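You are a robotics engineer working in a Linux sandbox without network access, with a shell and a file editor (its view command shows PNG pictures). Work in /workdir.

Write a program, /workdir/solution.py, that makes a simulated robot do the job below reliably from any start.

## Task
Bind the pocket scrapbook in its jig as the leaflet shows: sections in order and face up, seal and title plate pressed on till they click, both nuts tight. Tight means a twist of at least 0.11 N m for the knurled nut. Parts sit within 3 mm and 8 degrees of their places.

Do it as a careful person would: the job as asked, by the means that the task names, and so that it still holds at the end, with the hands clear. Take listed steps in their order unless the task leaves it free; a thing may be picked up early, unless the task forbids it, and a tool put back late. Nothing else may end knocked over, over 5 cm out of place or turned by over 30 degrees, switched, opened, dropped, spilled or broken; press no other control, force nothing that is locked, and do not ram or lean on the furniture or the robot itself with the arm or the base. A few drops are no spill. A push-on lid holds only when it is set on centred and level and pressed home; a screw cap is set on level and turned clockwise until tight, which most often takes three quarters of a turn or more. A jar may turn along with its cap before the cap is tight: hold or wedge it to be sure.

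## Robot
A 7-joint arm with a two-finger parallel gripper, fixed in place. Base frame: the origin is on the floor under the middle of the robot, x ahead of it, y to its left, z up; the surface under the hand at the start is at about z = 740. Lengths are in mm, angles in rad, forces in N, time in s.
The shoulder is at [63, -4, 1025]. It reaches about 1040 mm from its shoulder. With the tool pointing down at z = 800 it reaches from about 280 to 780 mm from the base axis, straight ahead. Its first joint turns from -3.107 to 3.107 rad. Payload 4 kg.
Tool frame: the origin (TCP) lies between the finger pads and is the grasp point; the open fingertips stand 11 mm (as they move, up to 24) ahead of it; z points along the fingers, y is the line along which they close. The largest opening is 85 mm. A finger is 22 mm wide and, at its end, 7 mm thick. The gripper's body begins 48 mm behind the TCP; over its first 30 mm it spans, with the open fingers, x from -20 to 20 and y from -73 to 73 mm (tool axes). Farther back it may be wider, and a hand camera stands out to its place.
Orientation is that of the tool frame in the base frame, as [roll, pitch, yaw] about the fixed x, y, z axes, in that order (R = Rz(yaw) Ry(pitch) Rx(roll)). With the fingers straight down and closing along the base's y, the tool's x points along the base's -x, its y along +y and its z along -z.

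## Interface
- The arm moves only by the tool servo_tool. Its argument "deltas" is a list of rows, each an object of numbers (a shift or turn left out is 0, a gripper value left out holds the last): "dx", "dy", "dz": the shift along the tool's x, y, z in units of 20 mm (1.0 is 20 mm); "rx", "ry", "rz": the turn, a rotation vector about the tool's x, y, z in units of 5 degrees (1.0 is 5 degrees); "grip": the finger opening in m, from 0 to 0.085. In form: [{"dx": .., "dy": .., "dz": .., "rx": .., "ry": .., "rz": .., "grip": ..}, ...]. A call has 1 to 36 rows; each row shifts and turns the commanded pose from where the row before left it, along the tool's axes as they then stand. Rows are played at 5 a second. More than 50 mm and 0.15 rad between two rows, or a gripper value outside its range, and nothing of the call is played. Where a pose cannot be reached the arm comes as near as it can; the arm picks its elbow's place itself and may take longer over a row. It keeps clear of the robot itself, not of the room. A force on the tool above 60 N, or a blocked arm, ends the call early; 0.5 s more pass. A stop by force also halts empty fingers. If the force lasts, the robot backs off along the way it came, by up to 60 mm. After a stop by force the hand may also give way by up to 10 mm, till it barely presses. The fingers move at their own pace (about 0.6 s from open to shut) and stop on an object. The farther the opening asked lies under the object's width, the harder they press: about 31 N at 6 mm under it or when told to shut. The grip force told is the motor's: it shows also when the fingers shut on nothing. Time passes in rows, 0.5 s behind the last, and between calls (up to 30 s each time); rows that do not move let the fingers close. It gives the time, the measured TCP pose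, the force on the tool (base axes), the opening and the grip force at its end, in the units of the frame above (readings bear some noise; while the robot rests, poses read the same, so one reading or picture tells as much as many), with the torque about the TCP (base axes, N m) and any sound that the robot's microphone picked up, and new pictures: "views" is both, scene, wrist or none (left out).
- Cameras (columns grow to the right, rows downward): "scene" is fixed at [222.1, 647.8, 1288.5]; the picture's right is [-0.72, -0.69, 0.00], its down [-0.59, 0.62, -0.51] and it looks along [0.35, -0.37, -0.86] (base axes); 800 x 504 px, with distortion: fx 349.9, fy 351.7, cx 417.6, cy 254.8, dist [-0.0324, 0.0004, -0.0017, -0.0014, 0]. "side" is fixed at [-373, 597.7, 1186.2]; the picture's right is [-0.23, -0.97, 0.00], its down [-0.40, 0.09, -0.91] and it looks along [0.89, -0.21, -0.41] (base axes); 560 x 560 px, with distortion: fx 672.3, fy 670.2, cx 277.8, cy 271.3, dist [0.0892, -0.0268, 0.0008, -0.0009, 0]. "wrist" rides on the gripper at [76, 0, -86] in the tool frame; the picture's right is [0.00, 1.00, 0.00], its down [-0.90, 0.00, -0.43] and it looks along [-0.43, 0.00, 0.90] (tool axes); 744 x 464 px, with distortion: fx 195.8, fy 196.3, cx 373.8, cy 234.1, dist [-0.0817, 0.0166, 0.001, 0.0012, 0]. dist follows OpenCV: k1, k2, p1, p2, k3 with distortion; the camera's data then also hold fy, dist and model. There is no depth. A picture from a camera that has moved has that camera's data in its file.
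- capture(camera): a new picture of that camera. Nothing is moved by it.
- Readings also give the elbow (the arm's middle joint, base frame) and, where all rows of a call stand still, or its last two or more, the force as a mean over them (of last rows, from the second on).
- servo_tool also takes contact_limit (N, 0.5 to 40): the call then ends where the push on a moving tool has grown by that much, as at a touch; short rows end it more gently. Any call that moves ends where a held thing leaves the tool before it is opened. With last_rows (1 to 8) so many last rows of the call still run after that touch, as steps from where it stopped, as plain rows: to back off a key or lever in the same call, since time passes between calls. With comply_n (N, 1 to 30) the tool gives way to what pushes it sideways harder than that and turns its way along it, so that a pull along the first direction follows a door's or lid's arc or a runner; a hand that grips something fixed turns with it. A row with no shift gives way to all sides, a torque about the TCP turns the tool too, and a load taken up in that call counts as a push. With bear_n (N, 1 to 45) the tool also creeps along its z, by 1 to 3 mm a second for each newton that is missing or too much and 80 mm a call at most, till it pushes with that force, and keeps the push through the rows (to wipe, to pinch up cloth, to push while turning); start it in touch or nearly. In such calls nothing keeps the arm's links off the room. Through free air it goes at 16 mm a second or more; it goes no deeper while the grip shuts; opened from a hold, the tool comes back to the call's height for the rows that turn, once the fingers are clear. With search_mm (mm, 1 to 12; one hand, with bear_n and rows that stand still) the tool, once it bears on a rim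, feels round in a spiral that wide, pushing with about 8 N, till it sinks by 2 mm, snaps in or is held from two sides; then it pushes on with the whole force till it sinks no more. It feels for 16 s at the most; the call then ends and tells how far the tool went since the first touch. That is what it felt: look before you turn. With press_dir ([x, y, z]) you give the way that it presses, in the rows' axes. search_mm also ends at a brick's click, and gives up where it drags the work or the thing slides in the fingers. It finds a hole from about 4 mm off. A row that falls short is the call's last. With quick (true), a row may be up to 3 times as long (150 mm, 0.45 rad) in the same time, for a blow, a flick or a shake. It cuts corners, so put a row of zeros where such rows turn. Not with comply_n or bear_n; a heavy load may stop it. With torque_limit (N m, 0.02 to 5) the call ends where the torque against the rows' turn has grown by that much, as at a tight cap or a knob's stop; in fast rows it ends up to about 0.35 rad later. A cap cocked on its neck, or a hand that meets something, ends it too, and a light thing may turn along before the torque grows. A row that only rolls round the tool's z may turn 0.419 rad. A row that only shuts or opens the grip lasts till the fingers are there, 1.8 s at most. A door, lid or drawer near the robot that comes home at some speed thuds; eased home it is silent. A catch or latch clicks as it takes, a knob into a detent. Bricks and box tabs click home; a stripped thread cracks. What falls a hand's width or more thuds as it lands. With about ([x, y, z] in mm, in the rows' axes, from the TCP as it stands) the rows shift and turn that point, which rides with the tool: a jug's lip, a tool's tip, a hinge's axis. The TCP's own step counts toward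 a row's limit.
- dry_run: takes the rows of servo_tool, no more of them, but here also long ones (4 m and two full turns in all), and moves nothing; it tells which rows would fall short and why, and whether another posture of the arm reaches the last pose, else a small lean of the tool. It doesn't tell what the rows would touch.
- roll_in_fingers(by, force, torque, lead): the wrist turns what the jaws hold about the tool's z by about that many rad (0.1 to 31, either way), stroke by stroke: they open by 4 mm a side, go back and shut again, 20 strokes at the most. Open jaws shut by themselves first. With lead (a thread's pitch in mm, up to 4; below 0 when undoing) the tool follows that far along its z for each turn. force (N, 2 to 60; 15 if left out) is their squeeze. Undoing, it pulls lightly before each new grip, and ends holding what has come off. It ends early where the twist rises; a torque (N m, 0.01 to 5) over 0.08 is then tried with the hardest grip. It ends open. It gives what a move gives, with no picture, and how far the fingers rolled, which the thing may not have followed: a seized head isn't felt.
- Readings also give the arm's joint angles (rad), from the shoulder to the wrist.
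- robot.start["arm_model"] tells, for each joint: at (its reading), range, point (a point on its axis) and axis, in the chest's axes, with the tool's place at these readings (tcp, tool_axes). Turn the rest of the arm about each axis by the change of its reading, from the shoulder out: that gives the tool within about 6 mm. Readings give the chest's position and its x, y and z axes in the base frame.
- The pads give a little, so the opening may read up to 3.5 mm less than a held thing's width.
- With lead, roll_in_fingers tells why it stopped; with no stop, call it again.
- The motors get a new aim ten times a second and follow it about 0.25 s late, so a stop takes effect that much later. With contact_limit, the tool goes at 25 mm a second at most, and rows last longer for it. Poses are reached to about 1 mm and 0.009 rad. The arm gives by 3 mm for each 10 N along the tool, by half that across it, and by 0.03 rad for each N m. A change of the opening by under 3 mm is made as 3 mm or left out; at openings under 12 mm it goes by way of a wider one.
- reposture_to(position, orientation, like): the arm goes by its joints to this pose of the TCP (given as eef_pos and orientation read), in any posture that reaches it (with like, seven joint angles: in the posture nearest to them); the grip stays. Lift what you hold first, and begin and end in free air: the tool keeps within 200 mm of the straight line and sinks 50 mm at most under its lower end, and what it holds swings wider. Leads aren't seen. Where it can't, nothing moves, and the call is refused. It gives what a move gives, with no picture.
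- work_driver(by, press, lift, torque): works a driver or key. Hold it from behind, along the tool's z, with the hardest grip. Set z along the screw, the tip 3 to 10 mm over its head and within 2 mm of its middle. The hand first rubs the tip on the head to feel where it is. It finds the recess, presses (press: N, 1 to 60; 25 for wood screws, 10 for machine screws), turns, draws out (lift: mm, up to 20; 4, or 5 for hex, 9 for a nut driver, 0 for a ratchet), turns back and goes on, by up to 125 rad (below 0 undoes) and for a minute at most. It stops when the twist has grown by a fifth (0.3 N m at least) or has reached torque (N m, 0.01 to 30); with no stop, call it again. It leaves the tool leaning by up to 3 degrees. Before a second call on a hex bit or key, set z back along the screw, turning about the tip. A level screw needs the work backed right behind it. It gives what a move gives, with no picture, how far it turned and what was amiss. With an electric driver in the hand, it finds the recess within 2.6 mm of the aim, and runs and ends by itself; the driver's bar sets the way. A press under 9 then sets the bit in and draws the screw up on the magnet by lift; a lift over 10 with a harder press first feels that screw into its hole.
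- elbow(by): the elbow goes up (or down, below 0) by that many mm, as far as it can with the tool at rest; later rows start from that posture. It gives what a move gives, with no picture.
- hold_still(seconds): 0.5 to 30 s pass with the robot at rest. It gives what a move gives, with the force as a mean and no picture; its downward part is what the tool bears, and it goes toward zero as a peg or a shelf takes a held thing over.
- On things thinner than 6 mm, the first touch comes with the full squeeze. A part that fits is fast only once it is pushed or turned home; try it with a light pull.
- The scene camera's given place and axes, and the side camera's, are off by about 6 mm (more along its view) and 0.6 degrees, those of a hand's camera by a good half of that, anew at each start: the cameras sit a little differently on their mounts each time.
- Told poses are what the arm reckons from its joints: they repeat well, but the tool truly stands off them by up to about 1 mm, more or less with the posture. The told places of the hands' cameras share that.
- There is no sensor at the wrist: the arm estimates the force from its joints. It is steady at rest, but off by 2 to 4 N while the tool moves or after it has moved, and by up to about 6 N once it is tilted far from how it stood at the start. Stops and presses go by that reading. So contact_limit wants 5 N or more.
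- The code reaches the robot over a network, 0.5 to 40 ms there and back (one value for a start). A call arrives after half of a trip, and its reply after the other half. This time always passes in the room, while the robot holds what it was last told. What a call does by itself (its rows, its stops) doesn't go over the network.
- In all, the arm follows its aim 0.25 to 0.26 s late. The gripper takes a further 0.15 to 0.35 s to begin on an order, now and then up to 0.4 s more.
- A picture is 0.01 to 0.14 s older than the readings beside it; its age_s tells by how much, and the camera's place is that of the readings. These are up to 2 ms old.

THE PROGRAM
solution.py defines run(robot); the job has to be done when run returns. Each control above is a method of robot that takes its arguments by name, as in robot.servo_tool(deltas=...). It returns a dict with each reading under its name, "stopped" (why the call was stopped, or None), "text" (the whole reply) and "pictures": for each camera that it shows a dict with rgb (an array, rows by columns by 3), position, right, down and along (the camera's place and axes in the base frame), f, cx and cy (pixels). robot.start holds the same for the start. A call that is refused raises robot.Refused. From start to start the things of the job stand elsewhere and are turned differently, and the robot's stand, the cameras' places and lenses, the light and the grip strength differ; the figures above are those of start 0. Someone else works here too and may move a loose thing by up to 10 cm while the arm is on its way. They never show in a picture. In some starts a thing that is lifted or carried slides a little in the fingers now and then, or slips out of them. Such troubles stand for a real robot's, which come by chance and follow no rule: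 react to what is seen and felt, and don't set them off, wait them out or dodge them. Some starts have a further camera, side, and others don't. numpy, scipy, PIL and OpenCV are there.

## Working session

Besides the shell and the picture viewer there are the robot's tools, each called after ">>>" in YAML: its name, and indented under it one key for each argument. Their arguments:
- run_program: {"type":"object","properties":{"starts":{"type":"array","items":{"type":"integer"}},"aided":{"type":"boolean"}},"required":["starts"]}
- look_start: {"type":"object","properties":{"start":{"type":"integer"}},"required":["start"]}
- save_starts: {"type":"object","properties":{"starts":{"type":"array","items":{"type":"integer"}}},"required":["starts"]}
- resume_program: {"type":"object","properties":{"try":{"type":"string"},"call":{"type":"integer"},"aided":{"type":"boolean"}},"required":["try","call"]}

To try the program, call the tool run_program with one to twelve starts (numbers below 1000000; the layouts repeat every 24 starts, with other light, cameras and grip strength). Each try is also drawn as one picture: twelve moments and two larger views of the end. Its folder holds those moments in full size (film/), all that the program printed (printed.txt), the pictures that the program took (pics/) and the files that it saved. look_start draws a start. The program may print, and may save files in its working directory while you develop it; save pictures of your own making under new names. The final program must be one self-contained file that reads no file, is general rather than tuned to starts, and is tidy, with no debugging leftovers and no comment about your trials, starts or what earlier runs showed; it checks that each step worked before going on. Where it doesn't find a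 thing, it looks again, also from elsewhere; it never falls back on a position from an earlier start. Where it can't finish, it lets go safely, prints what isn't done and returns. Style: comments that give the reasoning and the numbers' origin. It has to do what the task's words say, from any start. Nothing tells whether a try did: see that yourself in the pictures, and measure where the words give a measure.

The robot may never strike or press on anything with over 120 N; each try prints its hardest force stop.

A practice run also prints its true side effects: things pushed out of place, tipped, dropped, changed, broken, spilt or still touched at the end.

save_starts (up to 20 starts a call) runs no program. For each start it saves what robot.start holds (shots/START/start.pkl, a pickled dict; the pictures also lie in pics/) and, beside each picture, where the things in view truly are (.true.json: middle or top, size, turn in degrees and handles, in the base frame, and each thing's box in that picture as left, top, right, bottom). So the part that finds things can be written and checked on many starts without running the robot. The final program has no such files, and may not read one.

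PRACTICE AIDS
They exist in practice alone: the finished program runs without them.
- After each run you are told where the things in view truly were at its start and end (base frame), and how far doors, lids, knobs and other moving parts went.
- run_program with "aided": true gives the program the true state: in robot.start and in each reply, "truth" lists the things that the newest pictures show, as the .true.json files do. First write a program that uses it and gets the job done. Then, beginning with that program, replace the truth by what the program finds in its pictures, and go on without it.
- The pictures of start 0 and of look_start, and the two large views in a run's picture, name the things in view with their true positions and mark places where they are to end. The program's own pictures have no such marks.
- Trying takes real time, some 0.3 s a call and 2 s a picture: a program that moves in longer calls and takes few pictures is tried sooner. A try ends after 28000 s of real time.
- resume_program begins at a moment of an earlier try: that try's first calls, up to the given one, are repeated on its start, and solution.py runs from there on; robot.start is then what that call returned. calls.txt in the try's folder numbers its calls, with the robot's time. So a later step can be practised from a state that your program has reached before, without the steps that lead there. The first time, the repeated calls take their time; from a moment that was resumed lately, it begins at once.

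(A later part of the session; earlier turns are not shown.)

>>> run_program:
  starts: [274,275,276,277,278,279,280,281,282,283,284,285]

```text
start 274: the program ran to its end; ended at 1149 s after 650 calls; force stops 1, the hardest at 60 N; side effects: none; picture: runs/070_start274/film.png
truly, at the start (base frame, mm): binding jig middle [562.0, 244.0, 751.0], turned -45.0 degrees; back cover middle [251.0, 477.0, 772.0], turned 146.0 degrees; road map section middle [753.0, 126.0, 753.0], turned -46.0 degrees; marbled section middle [264.0, 372.0, 753.0], turned -44.0 degrees; ledger section middle [655.0, 26.0, 753.0], turned -42.0 degrees; bus ticket section middle [488.0, 346.0, 753.0], turned -46.0 degrees; postage section middle [815.0, 64.0, 753.0], turned -46.0 degrees; music section middle [327.0, 310.0, 753.0], turned -44.0 degrees; blue patterned section middle [690.0, 187.0, 753.0], turned -42.0 degrees; moth section middle [363.0, 471.0, 753.0], turned -46.0 degrees; dictionary section middle [717.0, -36.0, 753.0], turned -46.0 degrees; shell section middle [426.0, 409.0, 753.0], turned -44.0 degrees; front cover middle [592.0, 87.0, 753.0], turned -44.0 degrees; brass spine strip middle [693.0, 338.0, 752.0], turned 60.0 degrees; bee seal medallion middle [429.0, 176.0, 754.0], turned -37.0 degrees; title plate middle [480.0, 138.0, 753.0], turned -37.0 degrees
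truly, at the end (base frame, mm): binding jig middle [612.0, 265.0, 751.0], turned -45.0 degrees; back cover middle [612.0, 265.0, 789.0], turned -45.0 degrees; road map section middle [612.0, 265.0, 763.0], turned -44.0 degrees; marbled section middle [612.0, 264.0, 768.0], turned -44.0 degrees; ledger section middle [612.0, 265.0, 772.0], turned -44.0 degrees; bus ticket section middle [612.0, 265.0, 777.0], turned -44.0 degrees; postage section middle [612.0, 265.0, 781.0], turned -44.0 degrees; music section middle [612.0, 265.0, 785.0], turned -44.0 degrees; blue patterned section middle [612.0, 265.0, 790.0], turned -44.0 degrees; moth section middle [612.0, 265.0, 794.0], turned -44.0 degrees; dictionary section middle [612.0, 265.0, 799.0], turned -44.0 degrees; shell section middle [612.0, 265.0, 803.0], turned -44.0 degrees; front cover middle [612.0, 265.0, 808.0], turned -44.0 degrees; brass spine strip middle [598.0, 278.0, 810.0], turned 135.0 degrees; bee seal medallion middle [602.0, 242.0, 812.0], turned -44.0 degrees; title plate middle [635.0, 276.0, 811.0], turned -45.0 degrees
The scrapbook is bound.

start 275: the program ran to its end; ended at 1275 s after 719 calls; force stops 1, the hardest at 60 N; side effects: none; picture: runs/070_start275/film.png
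truly, at the start (base frame, mm): binding jig middle [403.0, 487.0, 751.0], turned 178.0 degrees; back cover middle [282.0, 304.0, 783.0], turned 152.0 degrees; road map section middle [652.0, 503.0, 753.0], turned 8.0 degrees; marbled section middle [116.0, 315.0, 753.0], turned 2.0 degrees; ledger section middle [675.0, 365.0, 753.0], turned 12.0 degrees; bus ticket section middle [291.0, 457.0, 753.0], turned 0.0 degrees; postage section middle [738.0, 518.0, 753.0], turned 8.0 degrees; music section middle [204.0, 316.0, 753.0], turned 1.0 degrees; blue patterned section middle [565.0, 488.0, 753.0], turned 12.0 degrees; moth section middle [115.0, 455.0, 753.0], turned 0.0 degrees; dictionary section middle [762.0, 380.0, 753.0], turned 8.0 degrees; shell section middle [203.0, 456.0, 753.0], turned 2.0 degrees; front cover middle [588.0, 350.0, 753.0], turned 10.0 degrees; brass spine strip middle [437.0, 617.0, 752.0], turned 86.0 degrees; bee seal medallion middle [379.0, 333.0, 754.0], turned -14.0 degrees; title plate middle [441.0, 317.0, 753.0], turned -14.0 degrees
truly, at the end (base frame, mm): binding jig middle [403.0, 487.0, 751.0], turned 178.0 degrees; back cover middle [403.0, 487.0, 789.0], turned -1.0 degrees; road map section middle [403.0, 487.0, 763.0], turned -1.0 degrees; marbled section middle [404.0, 487.0, 768.0], turned -1.0 degrees; ledger section middle [403.0, 486.0, 772.0], turned -1.0 degrees; bus ticket section middle [403.0, 487.0, 777.0], turned -2.0 degrees; postage section middle [403.0, 486.0, 781.0], turned -1.0 degrees; music section middle [403.0, 486.0, 785.0], turned -2.0 degrees; blue patterned section middle [403.0, 486.0, 790.0], turned -2.0 degrees; moth section middle [403.0, 487.0, 794.0], turned -1.0 degrees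; dictionary section middle [403.0, 486.0, 799.0], turned -1.0 degrees; shell section middle [403.0, 486.0, 803.0], turned -1.0 degrees; front cover middle [403.0, 486.0, 808.0], turned -1.0 degrees; brass spine strip middle [384.0, 486.0, 810.0], turned 179.0 degrees; bee seal medallion middle [412.0, 462.0, 812.0], turned -1.0 degrees; title plate middle [413.0, 510.0, 811.0], turned -2.0 degrees
The scrapbook is bound.

start 276: the program ran to its end; ended at 1164 s after 648 calls; force stops 0; side effects: none; picture: runs/070_start276/film.png
truly, at the start (base frame, mm): binding jig middle [491.0, 244.0, 751.0], turned -45.0 degrees; back cover middle [265.0, 263.0, 783.0], turned -49.0 degrees; road map section middle [745.0, 120.0, 753.0], turned -50.0 degrees; marbled section middle [149.0, 395.0, 753.0], turned -48.0 degrees; ledger section middle [642.0, 26.0, 753.0], turned -46.0 degrees; bus ticket section middle [371.0, 355.0, 753.0], turned -50.0 degrees; postage section middle [805.0, 55.0, 753.0], turned -50.0 degrees; music section middle [207.0, 329.0, 753.0], turned -48.0 degrees; blue patterned section middle [686.0, 185.0, 753.0], turned -46.0 degrees; moth section middle [255.0, 487.0, 753.0], turned -50.0 degrees; dictionary section middle [701.0, -39.0, 753.0], turned -50.0 degrees; shell section middle [313.0, 421.0, 753.0], turned -48.0 degrees; front cover middle [582.0, 91.0, 753.0], turned -48.0 degrees; brass spine strip middle [608.0, 333.0, 752.0], turned 72.0 degrees; bee seal medallion middle [387.0, 132.0, 754.0], turned -59.0 degrees; title plate middle [420.0, 77.0, 753.0], turned -59.0 degrees
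truly, at the end (base frame, mm): binding jig middle [491.0, 244.0, 751.0], turned -45.0 degrees; back cover middle [491.0, 244.0, 789.0], turned -45.0 degrees; road map section middle [491.0, 244.0, 763.0], turned -45.0 degrees; marbled section middle [492.0, 243.0, 768.0], turned -45.0 degrees; ledger section middle [491.0, 244.0, 772.0], turned -44.0 degrees; bus ticket section middle [492.0, 244.0, 777.0], turned -45.0 degrees; postage section middle [491.0, 244.0, 781.0], turned -45.0 degrees; music section middle [491.0, 244.0, 785.0], turned -45.0 degrees; blue patterned section middle [491.0, 244.0, 790.0], turned -44.0 degrees; moth section middle [492.0, 244.0, 794.0], turned -44.0 degrees; dictionary section middle [492.0, 244.0, 799.0], turned -45.0 degrees; shell section middle [492.0, 244.0, 803.0], turned -45.0 degrees; front cover middle [492.0, 244.0, 808.0], turned -45.0 degrees; brass spine strip middle [478.0, 257.0, 810.0], turned 135.0 degrees; bee seal medallion middle [481.0, 221.0, 812.0], turned -46.0 degrees; title plate middle [515.0, 255.0, 811.0], turned -46.0 degrees
The scrapbook is bound.

start 277: the program ran to its end; ended at 1161 s after 673 calls; force stops 0; side effects: none; picture: runs/070_start277/film.png
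truly, at the start (base frame, mm): binding jig middle [633.0, 103.0, 751.0], turned -45.0 degrees; back cover middle [417.0, 67.0, 783.0], turned 157.0 degrees; road map section middle [820.0, -24.0, 753.0], turned -39.0 degrees; marbled section middle [330.0, 223.0, 753.0], turned -48.0 degrees; ledger section middle [737.0, -136.0, 753.0], turned -35.0 degrees; bus ticket section middle [552.0, 182.0, 753.0], turned -50.0 degrees; postage section middle [891.0, -77.0, 753.0], turned -39.0 degrees; music section middle [388.0, 157.0, 753.0], turned -48.0 degrees; blue patterned section middle [750.0, 28.0, 753.0], turned -35.0 degrees; moth section middle [436.0, 315.0, 753.0], turned -50.0 degrees; dictionary section middle [807.0, -189.0, 753.0], turned -39.0 degrees; shell section middle [494.0, 249.0, 753.0], turned -48.0 degrees; front cover middle [666.0, -84.0, 753.0], turned -37.0 degrees; brass spine strip middle [722.0, 186.0, 752.0], turned 36.0 degrees; bee seal medallion middle [503.0, -15.0, 754.0], turned -36.0 degrees; title plate middle [555.0, -53.0, 753.0], turned -36.0 degrees
truly, at the end (base frame, mm): binding jig middle [633.0, 103.0, 751.0], turned -45.0 degrees; back cover middle [633.0, 103.0, 789.0], turned -45.0 degrees; road map section middle [633.0, 103.0, 763.0], turned -44.0 degrees; marbled section middle [634.0, 102.0, 768.0], turned -45.0 degrees; ledger section middle [633.0, 102.0, 772.0], turned -44.0 degrees; bus ticket section middle [633.0, 102.0, 777.0], turned -45.0 degrees; postage section middle [633.0, 102.0, 781.0], turned -44.0 degrees; music section middle [633.0, 102.0, 785.0], turned -45.0 degrees; blue patterned section middle [633.0, 103.0, 790.0], turned -45.0 degrees; moth section middle [633.0, 103.0, 794.0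], turned -45.0 degrees; dictionary section middle [633.0, 103.0, 799.0], turned -45.0 degrees; shell section middle [633.0, 102.0, 803.0], turned -45.0 degrees; front cover middle [633.0, 103.0, 808.0], turned -45.0 degrees; brass spine strip middle [619.0, 116.0, 810.0], turned 135.0 degrees; bee seal medallion middle [623.0, 79.0, 812.0], turned -45.0 degrees; title plate middle [657.0, 113.0, 811.0], turned -45.0 degrees
The scrapbook is bound.

start 278: the program ran to its end; ended at 1115 s after 622 calls; force stops 0; side effects: none; picture: runs/070_start278/film.png
truly, at the start (base frame, mm): binding jig middle [385.0, -492.0, 751.0], turned -135.0 degrees; back cover middle [581.0, -152.0, 774.0], turned -167.0 degrees; road map section middle [252.0, -658.0, 753.0], turned -140.0 degrees; marbled section middle [498.0, -184.0, 753.0], turned -134.0 degrees; ledger section middle [157.0, -555.0, 753.0], turned -136.0 degrees; bus ticket section middle [474.0, -407.0, 753.0], turned -136.0 degrees; postage section middle [187.0, -718.0, 753.0], turned -140.0 degrees; music section middle [436.0, -247.0, 753.0], turned -134.0 degrees; blue patterned section middle [317.0, -599.0, 753.0], turned -136.0 degrees; moth section middle [598.0, -282.0, 753.0], turned -136.0 degrees; dictionary section middle [92.0, -614.0, 753.0], turned -140.0 degrees; shell section middle [536.0, -345.0, 753.0], turned -134.0 degrees; front cover middle [222.0, -495.0, 753.0], turned -138.0 degrees; brass spine strip middle [493.0, -551.0, 752.0], turned -31.0 degrees; bee seal medallion middle [281.0, -360.0, 754.0], turned -144.0 degrees; title plate middle [229.0, -397.0, 753.0], turned -144.0 degrees
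truly, at the end (base frame, mm): binding jig middle [385.0, -492.0, 751.0], turned -135.0 degrees; back cover middle [385.0, -491.0, 789.0], turned -135.0 degrees; road map section middle [385.0, -491.0, 763.0], turned -135.0 degrees; marbled section middle [384.0, -491.0, 768.0], turned -136.0 degrees; ledger section middle [385.0, -491.0, 772.0], turned -135.0 degrees; bus ticket section middle [385.0, -491.0, 777.0], turned -135.0 degrees; postage section middle [385.0, -491.0, 781.0], turned -135.0 degrees; music section middle [384.0, -491.0, 785.0], turned -135.0 degrees; blue patterned section middle [385.0, -491.0, 790.0], turned -135.0 degrees; moth section middle [385.0, -491.0, 794.0], turned -135.0 degrees; dictionary section middle [386.0, -491.0, 799.0], turned -135.0 degrees; shell section middle [385.0, -491.0, 803.0], turned -135.0 degrees; front cover middle [385.0, -491.0, 808.0], turned -135.0 degrees; brass spine strip middle [399.0, -478.0, 810.0], turned 45.0 degrees; bee seal medallion middle [362.0, -481.0, 812.0], turned -135.0 degrees; title plate middle [396.0, -514.0, 811.0], turned -135.0 degrees
The scrapbook is bound.

start 279: the program ran to its end; ended at 1119 s after 630 calls; force stops 0; side effects: none; picture: runs/070_start279/film.png
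truly, at the start (base frame, mm): binding jig middle [275.0, 520.0, 751.0], turned 0.0 degrees; back cover middle [151.0, 423.0, 783.0], turned 3.0 degrees; road map section middle [533.0, 562.0, 753.0], turned -10.0 degrees; marbled section middle [-24.0, 413.0, 753.0], turned 4.0 degrees; ledger section middle [514.0, 423.0, 753.0], turned -6.0 degrees; bus ticket section middle [143.0, 562.0, 753.0], turned 2.0 degrees; postage section middle [620.0, 550.0, 753.0], turned -10.0 degrees; music section middle [64.0, 418.0, 753.0], turned 4.0 degrees; blue patterned section middle [446.0, 574.0, 753.0], turned -6.0 degrees; moth section middle [-32.0, 552.0, 753.0], turned 2.0 degrees; dictionary section middle [601.0, 411.0, 753.0], turned -10.0 degrees; shell section middle [56.0, 557.0, 753.0], turned 4.0 degrees; front cover middle [426.0, 435.0, 753.0], turned -8.0 degrees; brass spine strip middle [281.0, 657.0, 752.0], turned 99.0 degrees; bee seal medallion middle [245.0, 374.0, 754.0], turned 22.0 degrees; title plate middle [304.0, 398.0, 753.0], turned 22.0 degrees
truly, at the end (base frame, mm): binding jig middle [275.0, 520.0, 751.0], turned 0.0 degrees; back cover middle [275.0, 520.0, 789.0], turned -1.0 degrees; road map section middle [275.0, 520.0, 763.0], turned -1.0 degrees; marbled section middle [275.0, 520.0, 768.0], turned 0.0 degrees; ledger section middle [276.0, 520.0, 772.0], turned -1.0 degrees; bus ticket section middle [275.0, 520.0, 777.0], turned 0.0 degrees; postage section middle [275.0, 520.0, 781.0], turned -1.0 degrees; music section middle [275.0, 520.0, 785.0], turned -1.0 degrees; blue patterned section middle [276.0, 520.0, 790.0], turned -1.0 degrees; moth section middle [276.0, 520.0, 794.0], turned -1.0 degrees; dictionary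 section middle [275.0, 521.0, 799.0], turned -1.0 degrees; shell section middle [275.0, 520.0, 803.0], turned 0.0 degrees; front cover middle [275.0, 521.0, 808.0], turned 0.0 degrees; brass spine strip middle [256.0, 521.0, 810.0], turned 179.0 degrees; bee seal medallion middle [284.0, 497.0, 812.0], turned 0.0 degrees; title plate middle [284.0, 545.0, 811.0], turned -1.0 degrees
The scrapbook is bound.

start 280: the program ran to its end; ended at 1143 s after 651 calls; force stops 2, the hardest at 60 N; side effects: none; picture: runs/070_start280/film.png
truly, at the start (base frame, mm): binding jig middle [325.0, 470.0, 751.0], turned 0.0 degrees; back cover middle [161.0, 389.0, 783.0], turned 19.0 degrees; road map section middle [520.0, 467.0, 753.0], turned 0.0 degrees; marbled section middle [-4.0, 375.0, 753.0], turned 0.0 degrees; ledger section middle [525.0, 327.0, 753.0], turned 4.0 degrees; bus ticket section middle [174.0, 512.0, 753.0], turned -2.0 degrees; postage section middle [608.0, 470.0, 753.0], turned 0.0 degrees; music section middle [84.0, 373.0, 753.0], turned 0.0 degrees; blue patterned section middle [432.0, 464.0, 753.0], turned 4.0 degrees; moth section middle [-2.0, 515.0, 753.0], turned -2.0 degrees; dictionary section middle [613.0, 331.0, 753.0], turned 0.0 degrees; shell section middle [86.0, 513.0, 753.0], turned 0.0 degrees; front cover middle [437.0, 324.0, 753.0], turned 2.0 degrees; brass spine strip middle [304.0, 589.0, 752.0], turned 88.0 degrees; bee seal medallion middle [258.0, 339.0, 754.0], turned -14.0 degrees; title plate middle [320.0, 323.0, 753.0], turned -14.0 degrees
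truly, at the end (base frame, mm): binding jig middle [325.0, 470.0, 751.0], turned 0.0 degrees; back cover middle [325.0, 470.0, 789.0], turned 0.0 degrees; road map section middle [326.0, 470.0, 763.0], turned 1.0 degrees; marbled section middle [325.0, 470.0, 768.0], turned 1.0 degrees; ledger section middle [325.0, 469.0, 772.0], turned 0.0 degrees; bus ticket section middle [325.0, 470.0, 777.0], turned 0.0 degrees; postage section middle [325.0, 469.0, 781.0], turned 0.0 degrees; music section middle [326.0, 469.0, 785.0], turned 0.0 degrees; blue patterned section middle [325.0, 470.0, 790.0], turned 0.0 degrees; moth section middle [325.0, 469.0, 794.0], turned 0.0 degrees; dictionary section middle [325.0, 469.0, 799.0], turned 0.0 degrees; shell section middle [325.0, 470.0, 803.0], turned 0.0 degrees; front cover middle [325.0, 470.0, 808.0], turned 1.0 degrees; brass spine strip middle [306.0, 469.0, 810.0], turned -180.0 degrees; bee seal medallion middle [334.0, 446.0, 812.0], turned 0.0 degrees; title plate middle [333.0, 494.0, 811.0], turned 0.0 degrees
The scrapbook is bound.

start 281: the program ran to its end; ended at 1199 s after 703 calls; force stops 1, the hardest at 60 N; side effects: none; picture: runs/070_start281/film.png
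truly, at the start (base frame, mm): binding jig middle [325.0, 520.0, 751.0], turned 0.0 degrees; back cover middle [-59.0, 454.0, 772.0], turned 5.0 degrees; road map section middle [563.0, 531.0, 753.0], turned 0.0 degrees; marbled section middle [25.0, 402.0, 753.0], turned 0.0 degrees; ledger section middle [568.0, 391.0, 753.0], turned 4.0 degrees; bus ticket section middle [204.0, 538.0, 753.0], turned -2.0 degrees; postage section middle [651.0, 535.0, 753.0], turned 0.0 degrees; music section middle [113.0, 400.0, 753.0], turned 0.0 degrees; blue patterned section middle [475.0, 528.0, 753.0], turned 4.0 degrees; moth section middle [28.0, 542.0, 753.0], turned -2.0 degrees; dictionary section middle [656.0, 395.0, 753.0], turned 0.0 degrees; shell section middle [116.0, 540.0, 753.0], turned 0.0 degrees; front cover middle [481.0, 388.0, 753.0], turned 2.0 degrees; brass spine strip middle [323.0, 647.0, 752.0], turned 87.0 degrees; bee seal medallion middle [297.0, 378.0, 754.0], turned -15.0 degrees; title plate middle [358.0, 361.0, 753.0], turned -15.0 degrees
truly, at the end (base frame, mm): binding jig middle [325.0, 520.0, 751.0], turned 0.0 degrees; back cover middle [325.0, 520.0, 789.0], turned 0.0 degrees; road map section middle [325.0, 520.0, 763.0], turned 0.0 degrees; marbled section middle [325.0, 520.0, 768.0], turned 0.0 degrees; ledger section middle [325.0, 519.0, 772.0], turned 0.0 degrees; bus ticket section middle [325.0, 520.0, 777.0], turned 0.0 degrees; postage section middle [325.0, 519.0, 781.0], turned 0.0 degrees; music section middle [325.0, 520.0, 785.0], turned 0.0 degrees; blue patterned section middle [325.0, 520.0, 790.0], turned 0.0 degrees; moth section middle [325.0, 520.0, 794.0], turned 0.0 degrees; dictionary section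 middle [325.0, 519.0, 799.0], turned 0.0 degrees; shell section middle [325.0, 520.0, 803.0], turned 1.0 degrees; front cover middle [325.0, 520.0, 808.0], turned 0.0 degrees; brass spine strip middle [305.0, 520.0, 810.0], turned 180.0 degrees; bee seal medallion middle [334.0, 496.0, 812.0], turned 0.0 degrees; title plate middle [333.0, 544.0, 811.0], turned -1.0 degrees
The scrapbook is bound.

start 282: the program ran to its end; ended at 1182 s after 666 calls; force stops 0; side effects: none; picture: runs/070_start282/film.png
truly, at the start (base frame, mm): binding jig middle [491.0, 456.0, 751.0], turned -45.0 degrees; back cover middle [304.0, 541.0, 782.0], turned -51.0 degrees; road map section middle [669.0, 346.0, 753.0], turned -39.0 degrees; marbled section middle [227.0, 670.0, 753.0], turned -49.0 degrees; ledger section middle [584.0, 235.0, 753.0], turned -35.0 degrees; bus ticket section middle [448.0, 624.0, 753.0], turned -51.0 degrees; postage section middle [739.0, 292.0, 753.0], turned -39.0 degrees; music section middle [284.0, 602.0, 753.0], turned -49.0 degrees; blue patterned section middle [599.0, 399.0, 753.0], turned -35.0 degrees; moth section middle [335.0, 759.0, 753.0], turned -51.0 degrees; dictionary section middle [654.0, 181.0, 753.0], turned -39.0 degrees; shell section middle [391.0, 692.0, 753.0], turned -49.0 degrees; front cover middle [514.0, 288.0, 753.0], turned -37.0 degrees; brass spine strip middle [583.0, 551.0, 752.0], turned 30.0 degrees; bee seal medallion middle [357.0, 416.0, 754.0], turned -41.0 degrees; title plate middle [405.0, 374.0, 753.0], turned -41.0 degrees
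truly, at the end (base frame, mm): binding jig middle [491.0, 456.0, 751.0], turned -45.0 degrees; back cover middle [491.0, 456.0, 789.0], turned -45.0 degrees; road map section middle [491.0, 456.0, 763.0], turned -45.0 degrees; marbled section middle [492.0, 456.0, 768.0], turned -45.0 degrees; ledger section middle [492.0, 456.0, 772.0], turned -45.0 degrees; bus ticket section middle [491.0, 456.0, 777.0], turned -46.0 degrees; postage section middle [491.0, 456.0, 781.0], turned -46.0 degrees; music section middle [491.0, 457.0, 785.0], turned -45.0 degrees; blue patterned section middle [492.0, 456.0, 790.0], turned -44.0 degrees; moth section middle [492.0, 457.0, 794.0], turned -45.0 degrees; dictionary section middle [492.0, 457.0, 799.0], turned -44.0 degrees; shell section middle [491.0, 456.0, 803.0], turned -44.0 degrees; front cover middle [491.0, 457.0, 808.0], turned -45.0 degrees; brass spine strip middle [477.0, 470.0, 810.0], turned -45.0 degrees; bee seal medallion middle [480.0, 433.0, 812.0], turned -44.0 degrees; title plate middle [514.0, 468.0, 811.0], turned -43.0 degrees
The scrapbook is bound.

start 283: the program ran to its end; ended at 1192 s after 683 calls; force stops 0; side effects: none; picture: runs/070_start283/film.png
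truly, at the start (base frame, mm): binding jig middle [622.0, 158.0, 751.0], turned -31.0 degrees; back cover middle [420.0, 206.0, 783.0], turned -29.0 degrees; road map section middle [808.0, 7.0, 753.0], turned -48.0 degrees; marbled section middle [292.0, 311.0, 753.0], turned -41.0 degrees; ledger section middle [706.0, -90.0, 753.0], turned -44.0 degrees; bus ticket section middle [517.0, 298.0, 753.0], turned -43.0 degrees; postage section middle [868.0, -57.0, 753.0], turned -48.0 degrees; music section middle [358.0, 253.0, 753.0], turned -41.0 degrees; blue patterned section middle [747.0, 71.0, 753.0], turned -44.0 degrees; moth section middle [386.0, 416.0, 753.0], turned -43.0 degrees; dictionary section middle [767.0, -153.0, 753.0], turned -48.0 degrees; shell section middle [451.0, 357.0, 753.0], turned -41.0 degrees; front cover middle [646.0, -26.0, 753.0], turned -46.0 degrees; brass spine strip middle [798.0, 221.0, 752.0], turned 47.0 degrees; bee seal medallion middle [507.0, 83.0, 754.0], turned -35.0 degrees; title plate middle [559.0, 46.0, 753.0], turned -35.0 degrees
truly, at the end (base frame, mm): binding jig middle [622.0, 158.0, 751.0], turned -31.0 degrees; back cover middle [622.0, 158.0, 789.0], turned -31.0 degrees; road map section middle [622.0, 158.0, 763.0], turned -31.0 degrees; marbled section middle [621.0, 159.0, 768.0], turned -31.0 degrees; ledger section middle [622.0, 158.0, 772.0], turned -31.0 degrees; bus ticket section middle [622.0, 158.0, 777.0], turned -31.0 degrees; postage section middle [621.0, 158.0, 781.0], turned -31.0 degrees; music section middle [621.0, 158.0, 785.0], turned -31.0 degrees; blue patterned section middle [622.0, 158.0, 790.0], turned -31.0 degrees; moth section middle [622.0, 158.0, 794.0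], turned -31.0 degrees; dictionary section middle [621.0, 158.0, 799.0], turned -31.0 degrees; shell section middle [621.0, 158.0, 803.0], turned -31.0 degrees; front cover middle [622.0, 159.0, 808.0], turned -30.0 degrees; brass spine strip middle [605.0, 168.0, 810.0], turned 150.0 degrees; bee seal medallion middle [617.0, 133.0, 812.0], turned -30.0 degrees; title plate middle [642.0, 175.0, 811.0], turned -31.0 degrees
The scrapbook is bound.

start 284: the program ran to its end; ended at 1437 s after 840 calls; force stops 0; side effects: none; picture: runs/070_start284/film.png
truly, at the start (base frame, mm): binding jig middle [375.0, 470.0, 751.0], turned 0.0 degrees; back cover middle [210.0, 329.0, 783.0], turned 150.0 degrees; road map section middle [582.0, 479.0, 753.0], turned 11.0 degrees; marbled section middle [28.0, 356.0, 753.0], turned 4.0 degrees; ledger section middle [615.0, 343.0, 753.0], turned 15.0 degrees; bus ticket section middle [196.0, 505.0, 753.0], turned 2.0 degrees; postage section middle [668.0, 499.0, 753.0], turned 11.0 degrees; music section middle [116.0, 361.0, 753.0], turned 4.0 degrees; blue patterned section middle [497.0, 458.0, 753.0], turned 15.0 degrees; moth section middle [21.0, 496.0, 753.0], turned 2.0 degrees; dictionary section middle [700.0, 363.0, 753.0], turned 11.0 degrees; shell section middle [108.0, 501.0, 753.0], turned 4.0 degrees; front cover middle [529.0, 322.0, 753.0], turned 13.0 degrees; brass spine strip middle [429.0, 615.0, 752.0], turned 63.0 degrees; bee seal medallion middle [309.0, 326.0, 754.0], turned 16.0 degrees; title plate middle [371.0, 343.0, 753.0], turned 16.0 degrees
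truly, at the end (base frame, mm): binding jig middle [375.0, 470.0, 751.0], turned 0.0 degrees; back cover middle [396.0, 462.0, 789.0], turned -58.0 degrees; road map section middle [395.0, 462.0, 763.0], turned -58.0 degrees; marbled section middle [395.0, 462.0, 768.0], turned -57.0 degrees; ledger section middle [396.0, 461.0, 772.0], turned -58.0 degrees; bus ticket section middle [396.0, 461.0, 777.0], turned -57.0 degrees; postage section middle [396.0, 461.0, 781.0], turned -58.0 degrees; music section middle [396.0, 461.0, 785.0], turned -58.0 degrees; blue patterned section middle [395.0, 462.0, 790.0], turned -58.0 degrees; moth section middle [395.0, 462.0, 794.0], turned -58.0 degrees; dictionary section middle [396.0, 461.0, 799.0], turned -57.0 degrees; shell section middle [396.0, 461.0, 803.0], turned -57.0 degrees; front cover middle [396.0, 462.0, 808.0], turned -57.0 degrees; brass spine strip middle [386.0, 478.0, 810.0], turned 122.0 degrees; bee seal medallion middle [381.0, 441.0, 812.0], turned -57.0 degrees; title plate middle [421.0, 467.0, 811.0], turned -57.0 degrees
The scrapbook is bound.

start 285: the program ran to its end; ended at 1191 s after 680 calls; force stops 0; side effects: none; picture: runs/070_start285/film.png
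truly, at the start (base frame, mm): binding jig middle [425.0, 470.0, 751.0], turned 0.0 degrees; back cover middle [312.0, 372.0, 783.0], turned 4.0 degrees; road map section middle [655.0, 475.0, 753.0], turned -1.0 degrees; marbled section middle [139.0, 339.0, 753.0], turned 9.0 degrees; ledger section middle [659.0, 335.0, 753.0], turned 3.0 degrees; bus ticket section middle [295.0, 501.0, 753.0], turned 7.0 degrees; postage section middle [743.0, 477.0, 753.0], turned -1.0 degrees; music section middle [226.0, 350.0, 753.0], turned 9.0 degrees; blue patterned section middle [567.0, 472.0, 753.0], turned 3.0 degrees; moth section middle [120.0, 477.0, 753.0], turned 7.0 degrees; dictionary section middle [747.0, 337.0, 753.0], turned -1.0 degrees; shell section middle [207.0, 489.0, 753.0], turned 9.0 degrees; front cover middle [571.0, 332.0, 753.0], turned 1.0 degrees; brass spine strip middle [444.0, 621.0, 752.0], turned 61.0 degrees; bee seal medallion middle [412.0, 351.0, 754.0], turned 1.0 degrees; title plate middle [476.0, 353.0, 753.0], turned 1.0 degrees
truly, at the end (base frame, mm): binding jig middle [425.0, 470.0, 751.0], turned 0.0 degrees; back cover middle [425.0, 470.0, 789.0], turned -1.0 degrees; road map section middle [425.0, 470.0, 763.0], turned -1.0 degrees; marbled section middle [425.0, 469.0, 768.0], turned -1.0 degrees; ledger section middle [426.0, 469.0, 772.0], turned -1.0 degrees; bus ticket section middle [426.0, 469.0, 777.0], turned -1.0 degrees; postage section middle [425.0, 469.0, 781.0], turned -1.0 degrees; music section middle [425.0, 469.0, 785.0], turned 0.0 degrees; blue patterned section middle [426.0, 469.0, 790.0], turned -1.0 degrees; moth section middle [425.0, 469.0, 794.0], turned -1.0 degrees; dictionary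 section middle [426.0, 469.0, 799.0], turned -1.0 degrees; shell section middle [426.0, 469.0, 803.0], turned 0.0 degrees; front cover middle [425.0, 469.0, 808.0], turned 0.0 degrees; brass spine strip middle [406.0, 469.0, 810.0], turned 179.0 degrees; bee seal medallion middle [434.0, 445.0, 812.0], turned 0.0 degrees; title plate middle [435.0, 493.0, 811.0], turned -1.0 degrees
The scrapbook is bound.
```

```bash
cd /workdir; ls runs/070_start284 | head -50; grep -nE "roll|TOUCH|SETBACK|REFIND|search|STEP" runs/070_start284/log.txt | cut -c1-220 | tail -80
```

```text
calls.txt
data.jsonl
film
film.png
log.txt
pics
printed.txt
solution.py
state0.pkl
state106.pkl
state133.pkl
state17.pkl
state196.pkl
state219.pkl
state285.pkl
state313.pkl
state336.pkl
state359.pkl
state384.pkl
state411.pkl
state437.pkl
state45.pkl
state464.pkl
state505.pkl
state540.pkl
state627.pkl
state77.pkl
v000_find_jig.json
v000_find_jig.png
v001_find_jig.json
v001_find_jig.png
v002_calibrate.json
v002_calibrate.png
v003_calibrate.json
v003_calibrate.png
v004_calibrate.json
v004_calibrate.png
v005_calibrate.json
v005_calibrate.png
v006_calibrate.json
v006_calibrate.png
v007_calibrate.json
v007_calibrate.png
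v008_view_book.json
v008_view_book.png
v009_view_book.json
v009_view_book.png
v010_find.json
v010_find.png
v011_glimpse.json
9:[55 c29 v13]  grasp back cover (-165.6,-140.6,754.7 y150.3 t0.2) side 0 lean [0. 0.] roll 88 cover 35.0 open 85 at [-19.   0.] doubt 1.8
33:[136 c86 v38]  grasp road map section (207.4,8.1,755.8 y11.4 t0.0) side 90 lean [0. 0.] roll 59 cover 8.9 open 68 at [0. 0.] doubt 2.9
47:[165 c111 v46]  grasp marbled section (-348.3,-111.8,755.5 y4.0 t0.0) side 90 lean [0. 0.] roll -1 cover 8.9 open 68 at [0. 0.] doubt 7.4
61:[199 c138 v54]  grasp ledger section (238.8,-128.2,755.8 y15.5 t0.0) side 90 lean [0. 0.] roll 74 cover 8.9 open 68 at [0. 0.] doubt 5.3
66:[208 c146 v56] SETBACK stopped in row 6: the held thing left the tool; the commanded pose is now the measured one
73:[232 c158 v61]  grasp ledger section (79.1,-47.7,753.9 y2.7 t14.1) side 90 lean [-0. -3.] roll 49 cover 3.6 open 68 at [ -0. -46.] doubt 7.7
79:[241 c165 v62] SETBACK stopped in row 6: the held thing left the tool; the commanded pose is now the measured one
86:[265 c178 v67]  grasp ledger section (126.5,-29.6,760.6 y14.9 t0.3) side 90 lean [0. 0.] roll 60 cover 3.7 open 68 at [0. 0.] doubt 10.4
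101:[291 c201 v75]  grasp bus ticket section (-178.7,36.3,755.8 y2.0 t0.0) side 90 lean [0. 0.] roll 17 cover 8.9 open 68 at [0. 0.] doubt 4.9
116:[324 c228 v83]  grasp postage section (293.1,27.5,755.8 y11.3 t0.0) side 90 lean [-2. 25.] roll 63 cover 9.2 open 68 at [-0. -7.] doubt 2.2
120:[330 c234 v84] SETBACK stopped in row 2: the held thing left the tool; the commanded pose is now the measured one
127:[357 c248 v89]  grasp postage section (291.6,28.0,755.7 y10.4 t0.1) side 90 lean [-2. 25.] roll 61 cover 9.1 open 68 at [0. 5.] doubt 7.5
135:[380 c265 v92]  grasp postage section (207.8,9.3,755.6 y13.4 t0.0) side 90 lean [0. 0.] roll 61 cover 8.9 open 68 at [0. 0.] doubt 8.5
150:[409 c290 v100]  grasp music section (-260.2,-107.6,755.6 y4.0 t0.0) side 90 lean [0. 0.] roll 13 cover 8.9 open 68 at [0. 0.] doubt 5.5
164:[442 c318 v108]  grasp blue patterned section (123.6,-10.5,755.2 y14.6 t0.0) side 90 lean [0. 0.] roll 58 cover 8.9 open 68 at [0. 0.] doubt 4.0
178:[467 c341 v116]  grasp moth section (-354.7,28.1,755.6 y2.0 t0.0) side 90 lean [0. 0.] roll -2 cover 8.9 open 68 at [0. 0.] doubt 8.6
192:[494 c364 v124]  grasp dictionary section (327.0,-107.0,755.5 y11.1 t0.0) side 90 lean [-2.  6.] roll 72 cover 8.8 open 68 at [0. 1.] doubt 3.6
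206:[523 c390 v132]  grasp shell section (-266.9,31.9,755.5 y4.0 t0.0) side 90 lean [0. 0.] roll 10 cover 8.9 open 68 at [0. 0.] doubt 4.7
220:[552 c416 v140]  grasp front cover (156.0,-146.0,753.9 y13.2 t0.0) side 90 lean [0. 0.] roll 69 cover 7.5 open 70 at [0. 0.] doubt 6.2
235:[586 c446 v150]  grasp title plate (-4.4,-126.7,756.0 y15.3 t0.0) side 0 lean [0. 0.] roll -32 cover 4.5 open 28 at [0. 0.] doubt 5.0
245:[607 c461 v153]  TOUCH 0.9
253:[619 c474 v157]  grasp seal (-66.7,-144.4,758.0 y15.3 t0.0) side 0 lean [0. 0.] roll -37 cover 6.5 open 38 at [0. 0.] doubt 5.6
258:[626 c482 v159]  REFIND BOOK
259:[630 c487 v161]   search (1.2,0.6,757.4 y0.1 t0.0) 0.66 1.0
266:[656 c502 v163]  TOUCH 0.5
275:[675 c517 v168]  grasp brass strip (55.5,144.6,753.8 y63.1 t0.0) side -90 lean [-0.  3.] roll -86 cover 7.9 open 25 at [ 0. -1.] doubt 0.9
291:[712 c548 v177]  grasp nut (209.6,221.0,753.5 y-0.3 t0.0) side 75 lean [ 0. 30.] roll 22 cover 8.6 open 30 at [1. 5.] doubt 1.4
301:[739 c569 v180]  grasp nut (206.5,8.9,753.5 y13.2 t0.0) side 30 lean [0. 0.] roll 1 cover 9.0 open 30 at [0. 0.] doubt 1.4
313:[814 c598 v183]   roll (-18.3,34.5,841.4 y-96.9 t0.4) [0.07, 0.11, -0.1] op 24.0 sw 0.42 j7 -2.389 ['fingers rolled: 10.001', 'strokes: 4']
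315:[865 c607 v183]   roll (-17.9,35.9,841.1 y-96.1 t0.4) [-0.06, -0.63, 0.06] op 24.4 sw 0.27 j7 -2.482 ['fingers rolled: 10.001', 'strokes: 4']
316:[917 c617 v183]   roll (-18.2,35.0,841.4 y-95.9 t0.5) [0.26, -0.08, 0.04] op 25.2 sw 0.3 j7 -2.452 ['fingers rolled: 10.001', 'strokes: 4']
318:[970 c622 v183]   roll (-17.6,35.2,841.6 y33.7 t0.1) [0.24, 0.0, -0.16] op 24.0 sw -0.11 j7 -0.508 ['fingers rolled: 8.238', 'strokes: 5', 'stopped: the twist at the wrist rose to the torque asked for']
320:[976 c626 v183]  TOUCH 1.2
325:[986 c636 v187]  grasp nut (-60.9,156.6,750.5 y-0.2 t0.0) side 0 lean [0. 0.] roll -68 cover 9.0 open 30 at [0. 0.] doubt 5.1
332:[998 c645 v189] SETBACK stopped in row 6: the held thing left the tool; the commanded pose is now the measured one
345:[1039 c672 v196]  grasp nut (-19.2,45.3,815.4 y88.2 t0.0) side 0 lean [ 0. 35.] roll 29 cover 2.3 open 30 at [6. 0.] doubt 3.4
353:[1049 c679 v197] SETBACK stopped in row 6: the held thing left the tool; the commanded pose is now the measured one
356:[1055 c684 v199]  REFIND BOOK
357:[1059 c689 v201]   search (6.1,15.2,760.1 y-6.6 t0.0) 0.53 1.0
358:[1068 c694 v203]   search (6.0,15.0,760.1 y-6.7 t0.0) 0.54 1.0
364:[1091 c705 v208]  grasp nut (-51.7,86.5,750.5 y-0.2 t0.0) side 0 lean [0. 0.] roll -65 cover 9.0 open 30 at [0. 0.] doubt 4.0
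369:[1100 c714 v210]  grasp nut (-52.1,86.1,750.5 y-0.3 t0.0) side 0 lean [0. 0.] roll -65 cover 9.0 open 21 at [0. 0.] doubt 2.5
375:[1110 c724 v212]  grasp nut (-52.0,86.3,750.5 y-0.2 t0.0) side 345 lean [0. 0.] roll -80 cover 9.0 open 30 at [0. 0.] doubt 2.4
396:[1178 c764 v227] SETBACK found no way to take the nut
403:[1196 c776 v232]  grasp nut (-57.4,86.0,750.5 y-0.3 t0.0) side 15 lean [0. 0.] roll -50 cover 9.0 open 30 at [0. 0.] doubt 2.7
408:[1206 c785 v234]  grasp nut (-57.2,85.6,750.5 y-0.2 t0.0) side 330 lean [0. 0.] roll -95 cover 9.0 open 30 at [0. 0.] doubt 2.7
420:[1274 c808 v237]   roll (-16.9,-17.2,842.7 y-99.0 t0.3) [0.18, 0.05, 0.08] op 25.2 sw 0.35 j7 -2.374 ['fingers rolled: 10.001', 'strokes: 4']
421:[1322 c816 v237]   roll (-17.3,-16.5,841.6 y-99.3 t0.7) [-0.19, 0.28, -0.14] op 24.0 sw 0.33 j7 -2.391 ['fingers rolled: 10.001', 'strokes: 4']
422:[1372 c824 v237]   roll (-19.1,-15.7,841.3 y-99.0 t0.5) [0.17, 0.05, 0.08] op 24.4 sw 0.33 j7 -2.395 ['fingers rolled: 10.001', 'strokes: 4']
424:[1429 c833 v237]   roll (-18.3,-11.8,843.7 y12.2 t0.3) [-0.27, 0.14, -0.02] op 24.0 sw -0.04 j7 -0.78 ['fingers rolled: 8.901', 'strokes: 5', 'stopped: the twist at the wrist rose to the torque asked for']
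426:[1434 c837 v237]  TOUCH 1.0
```

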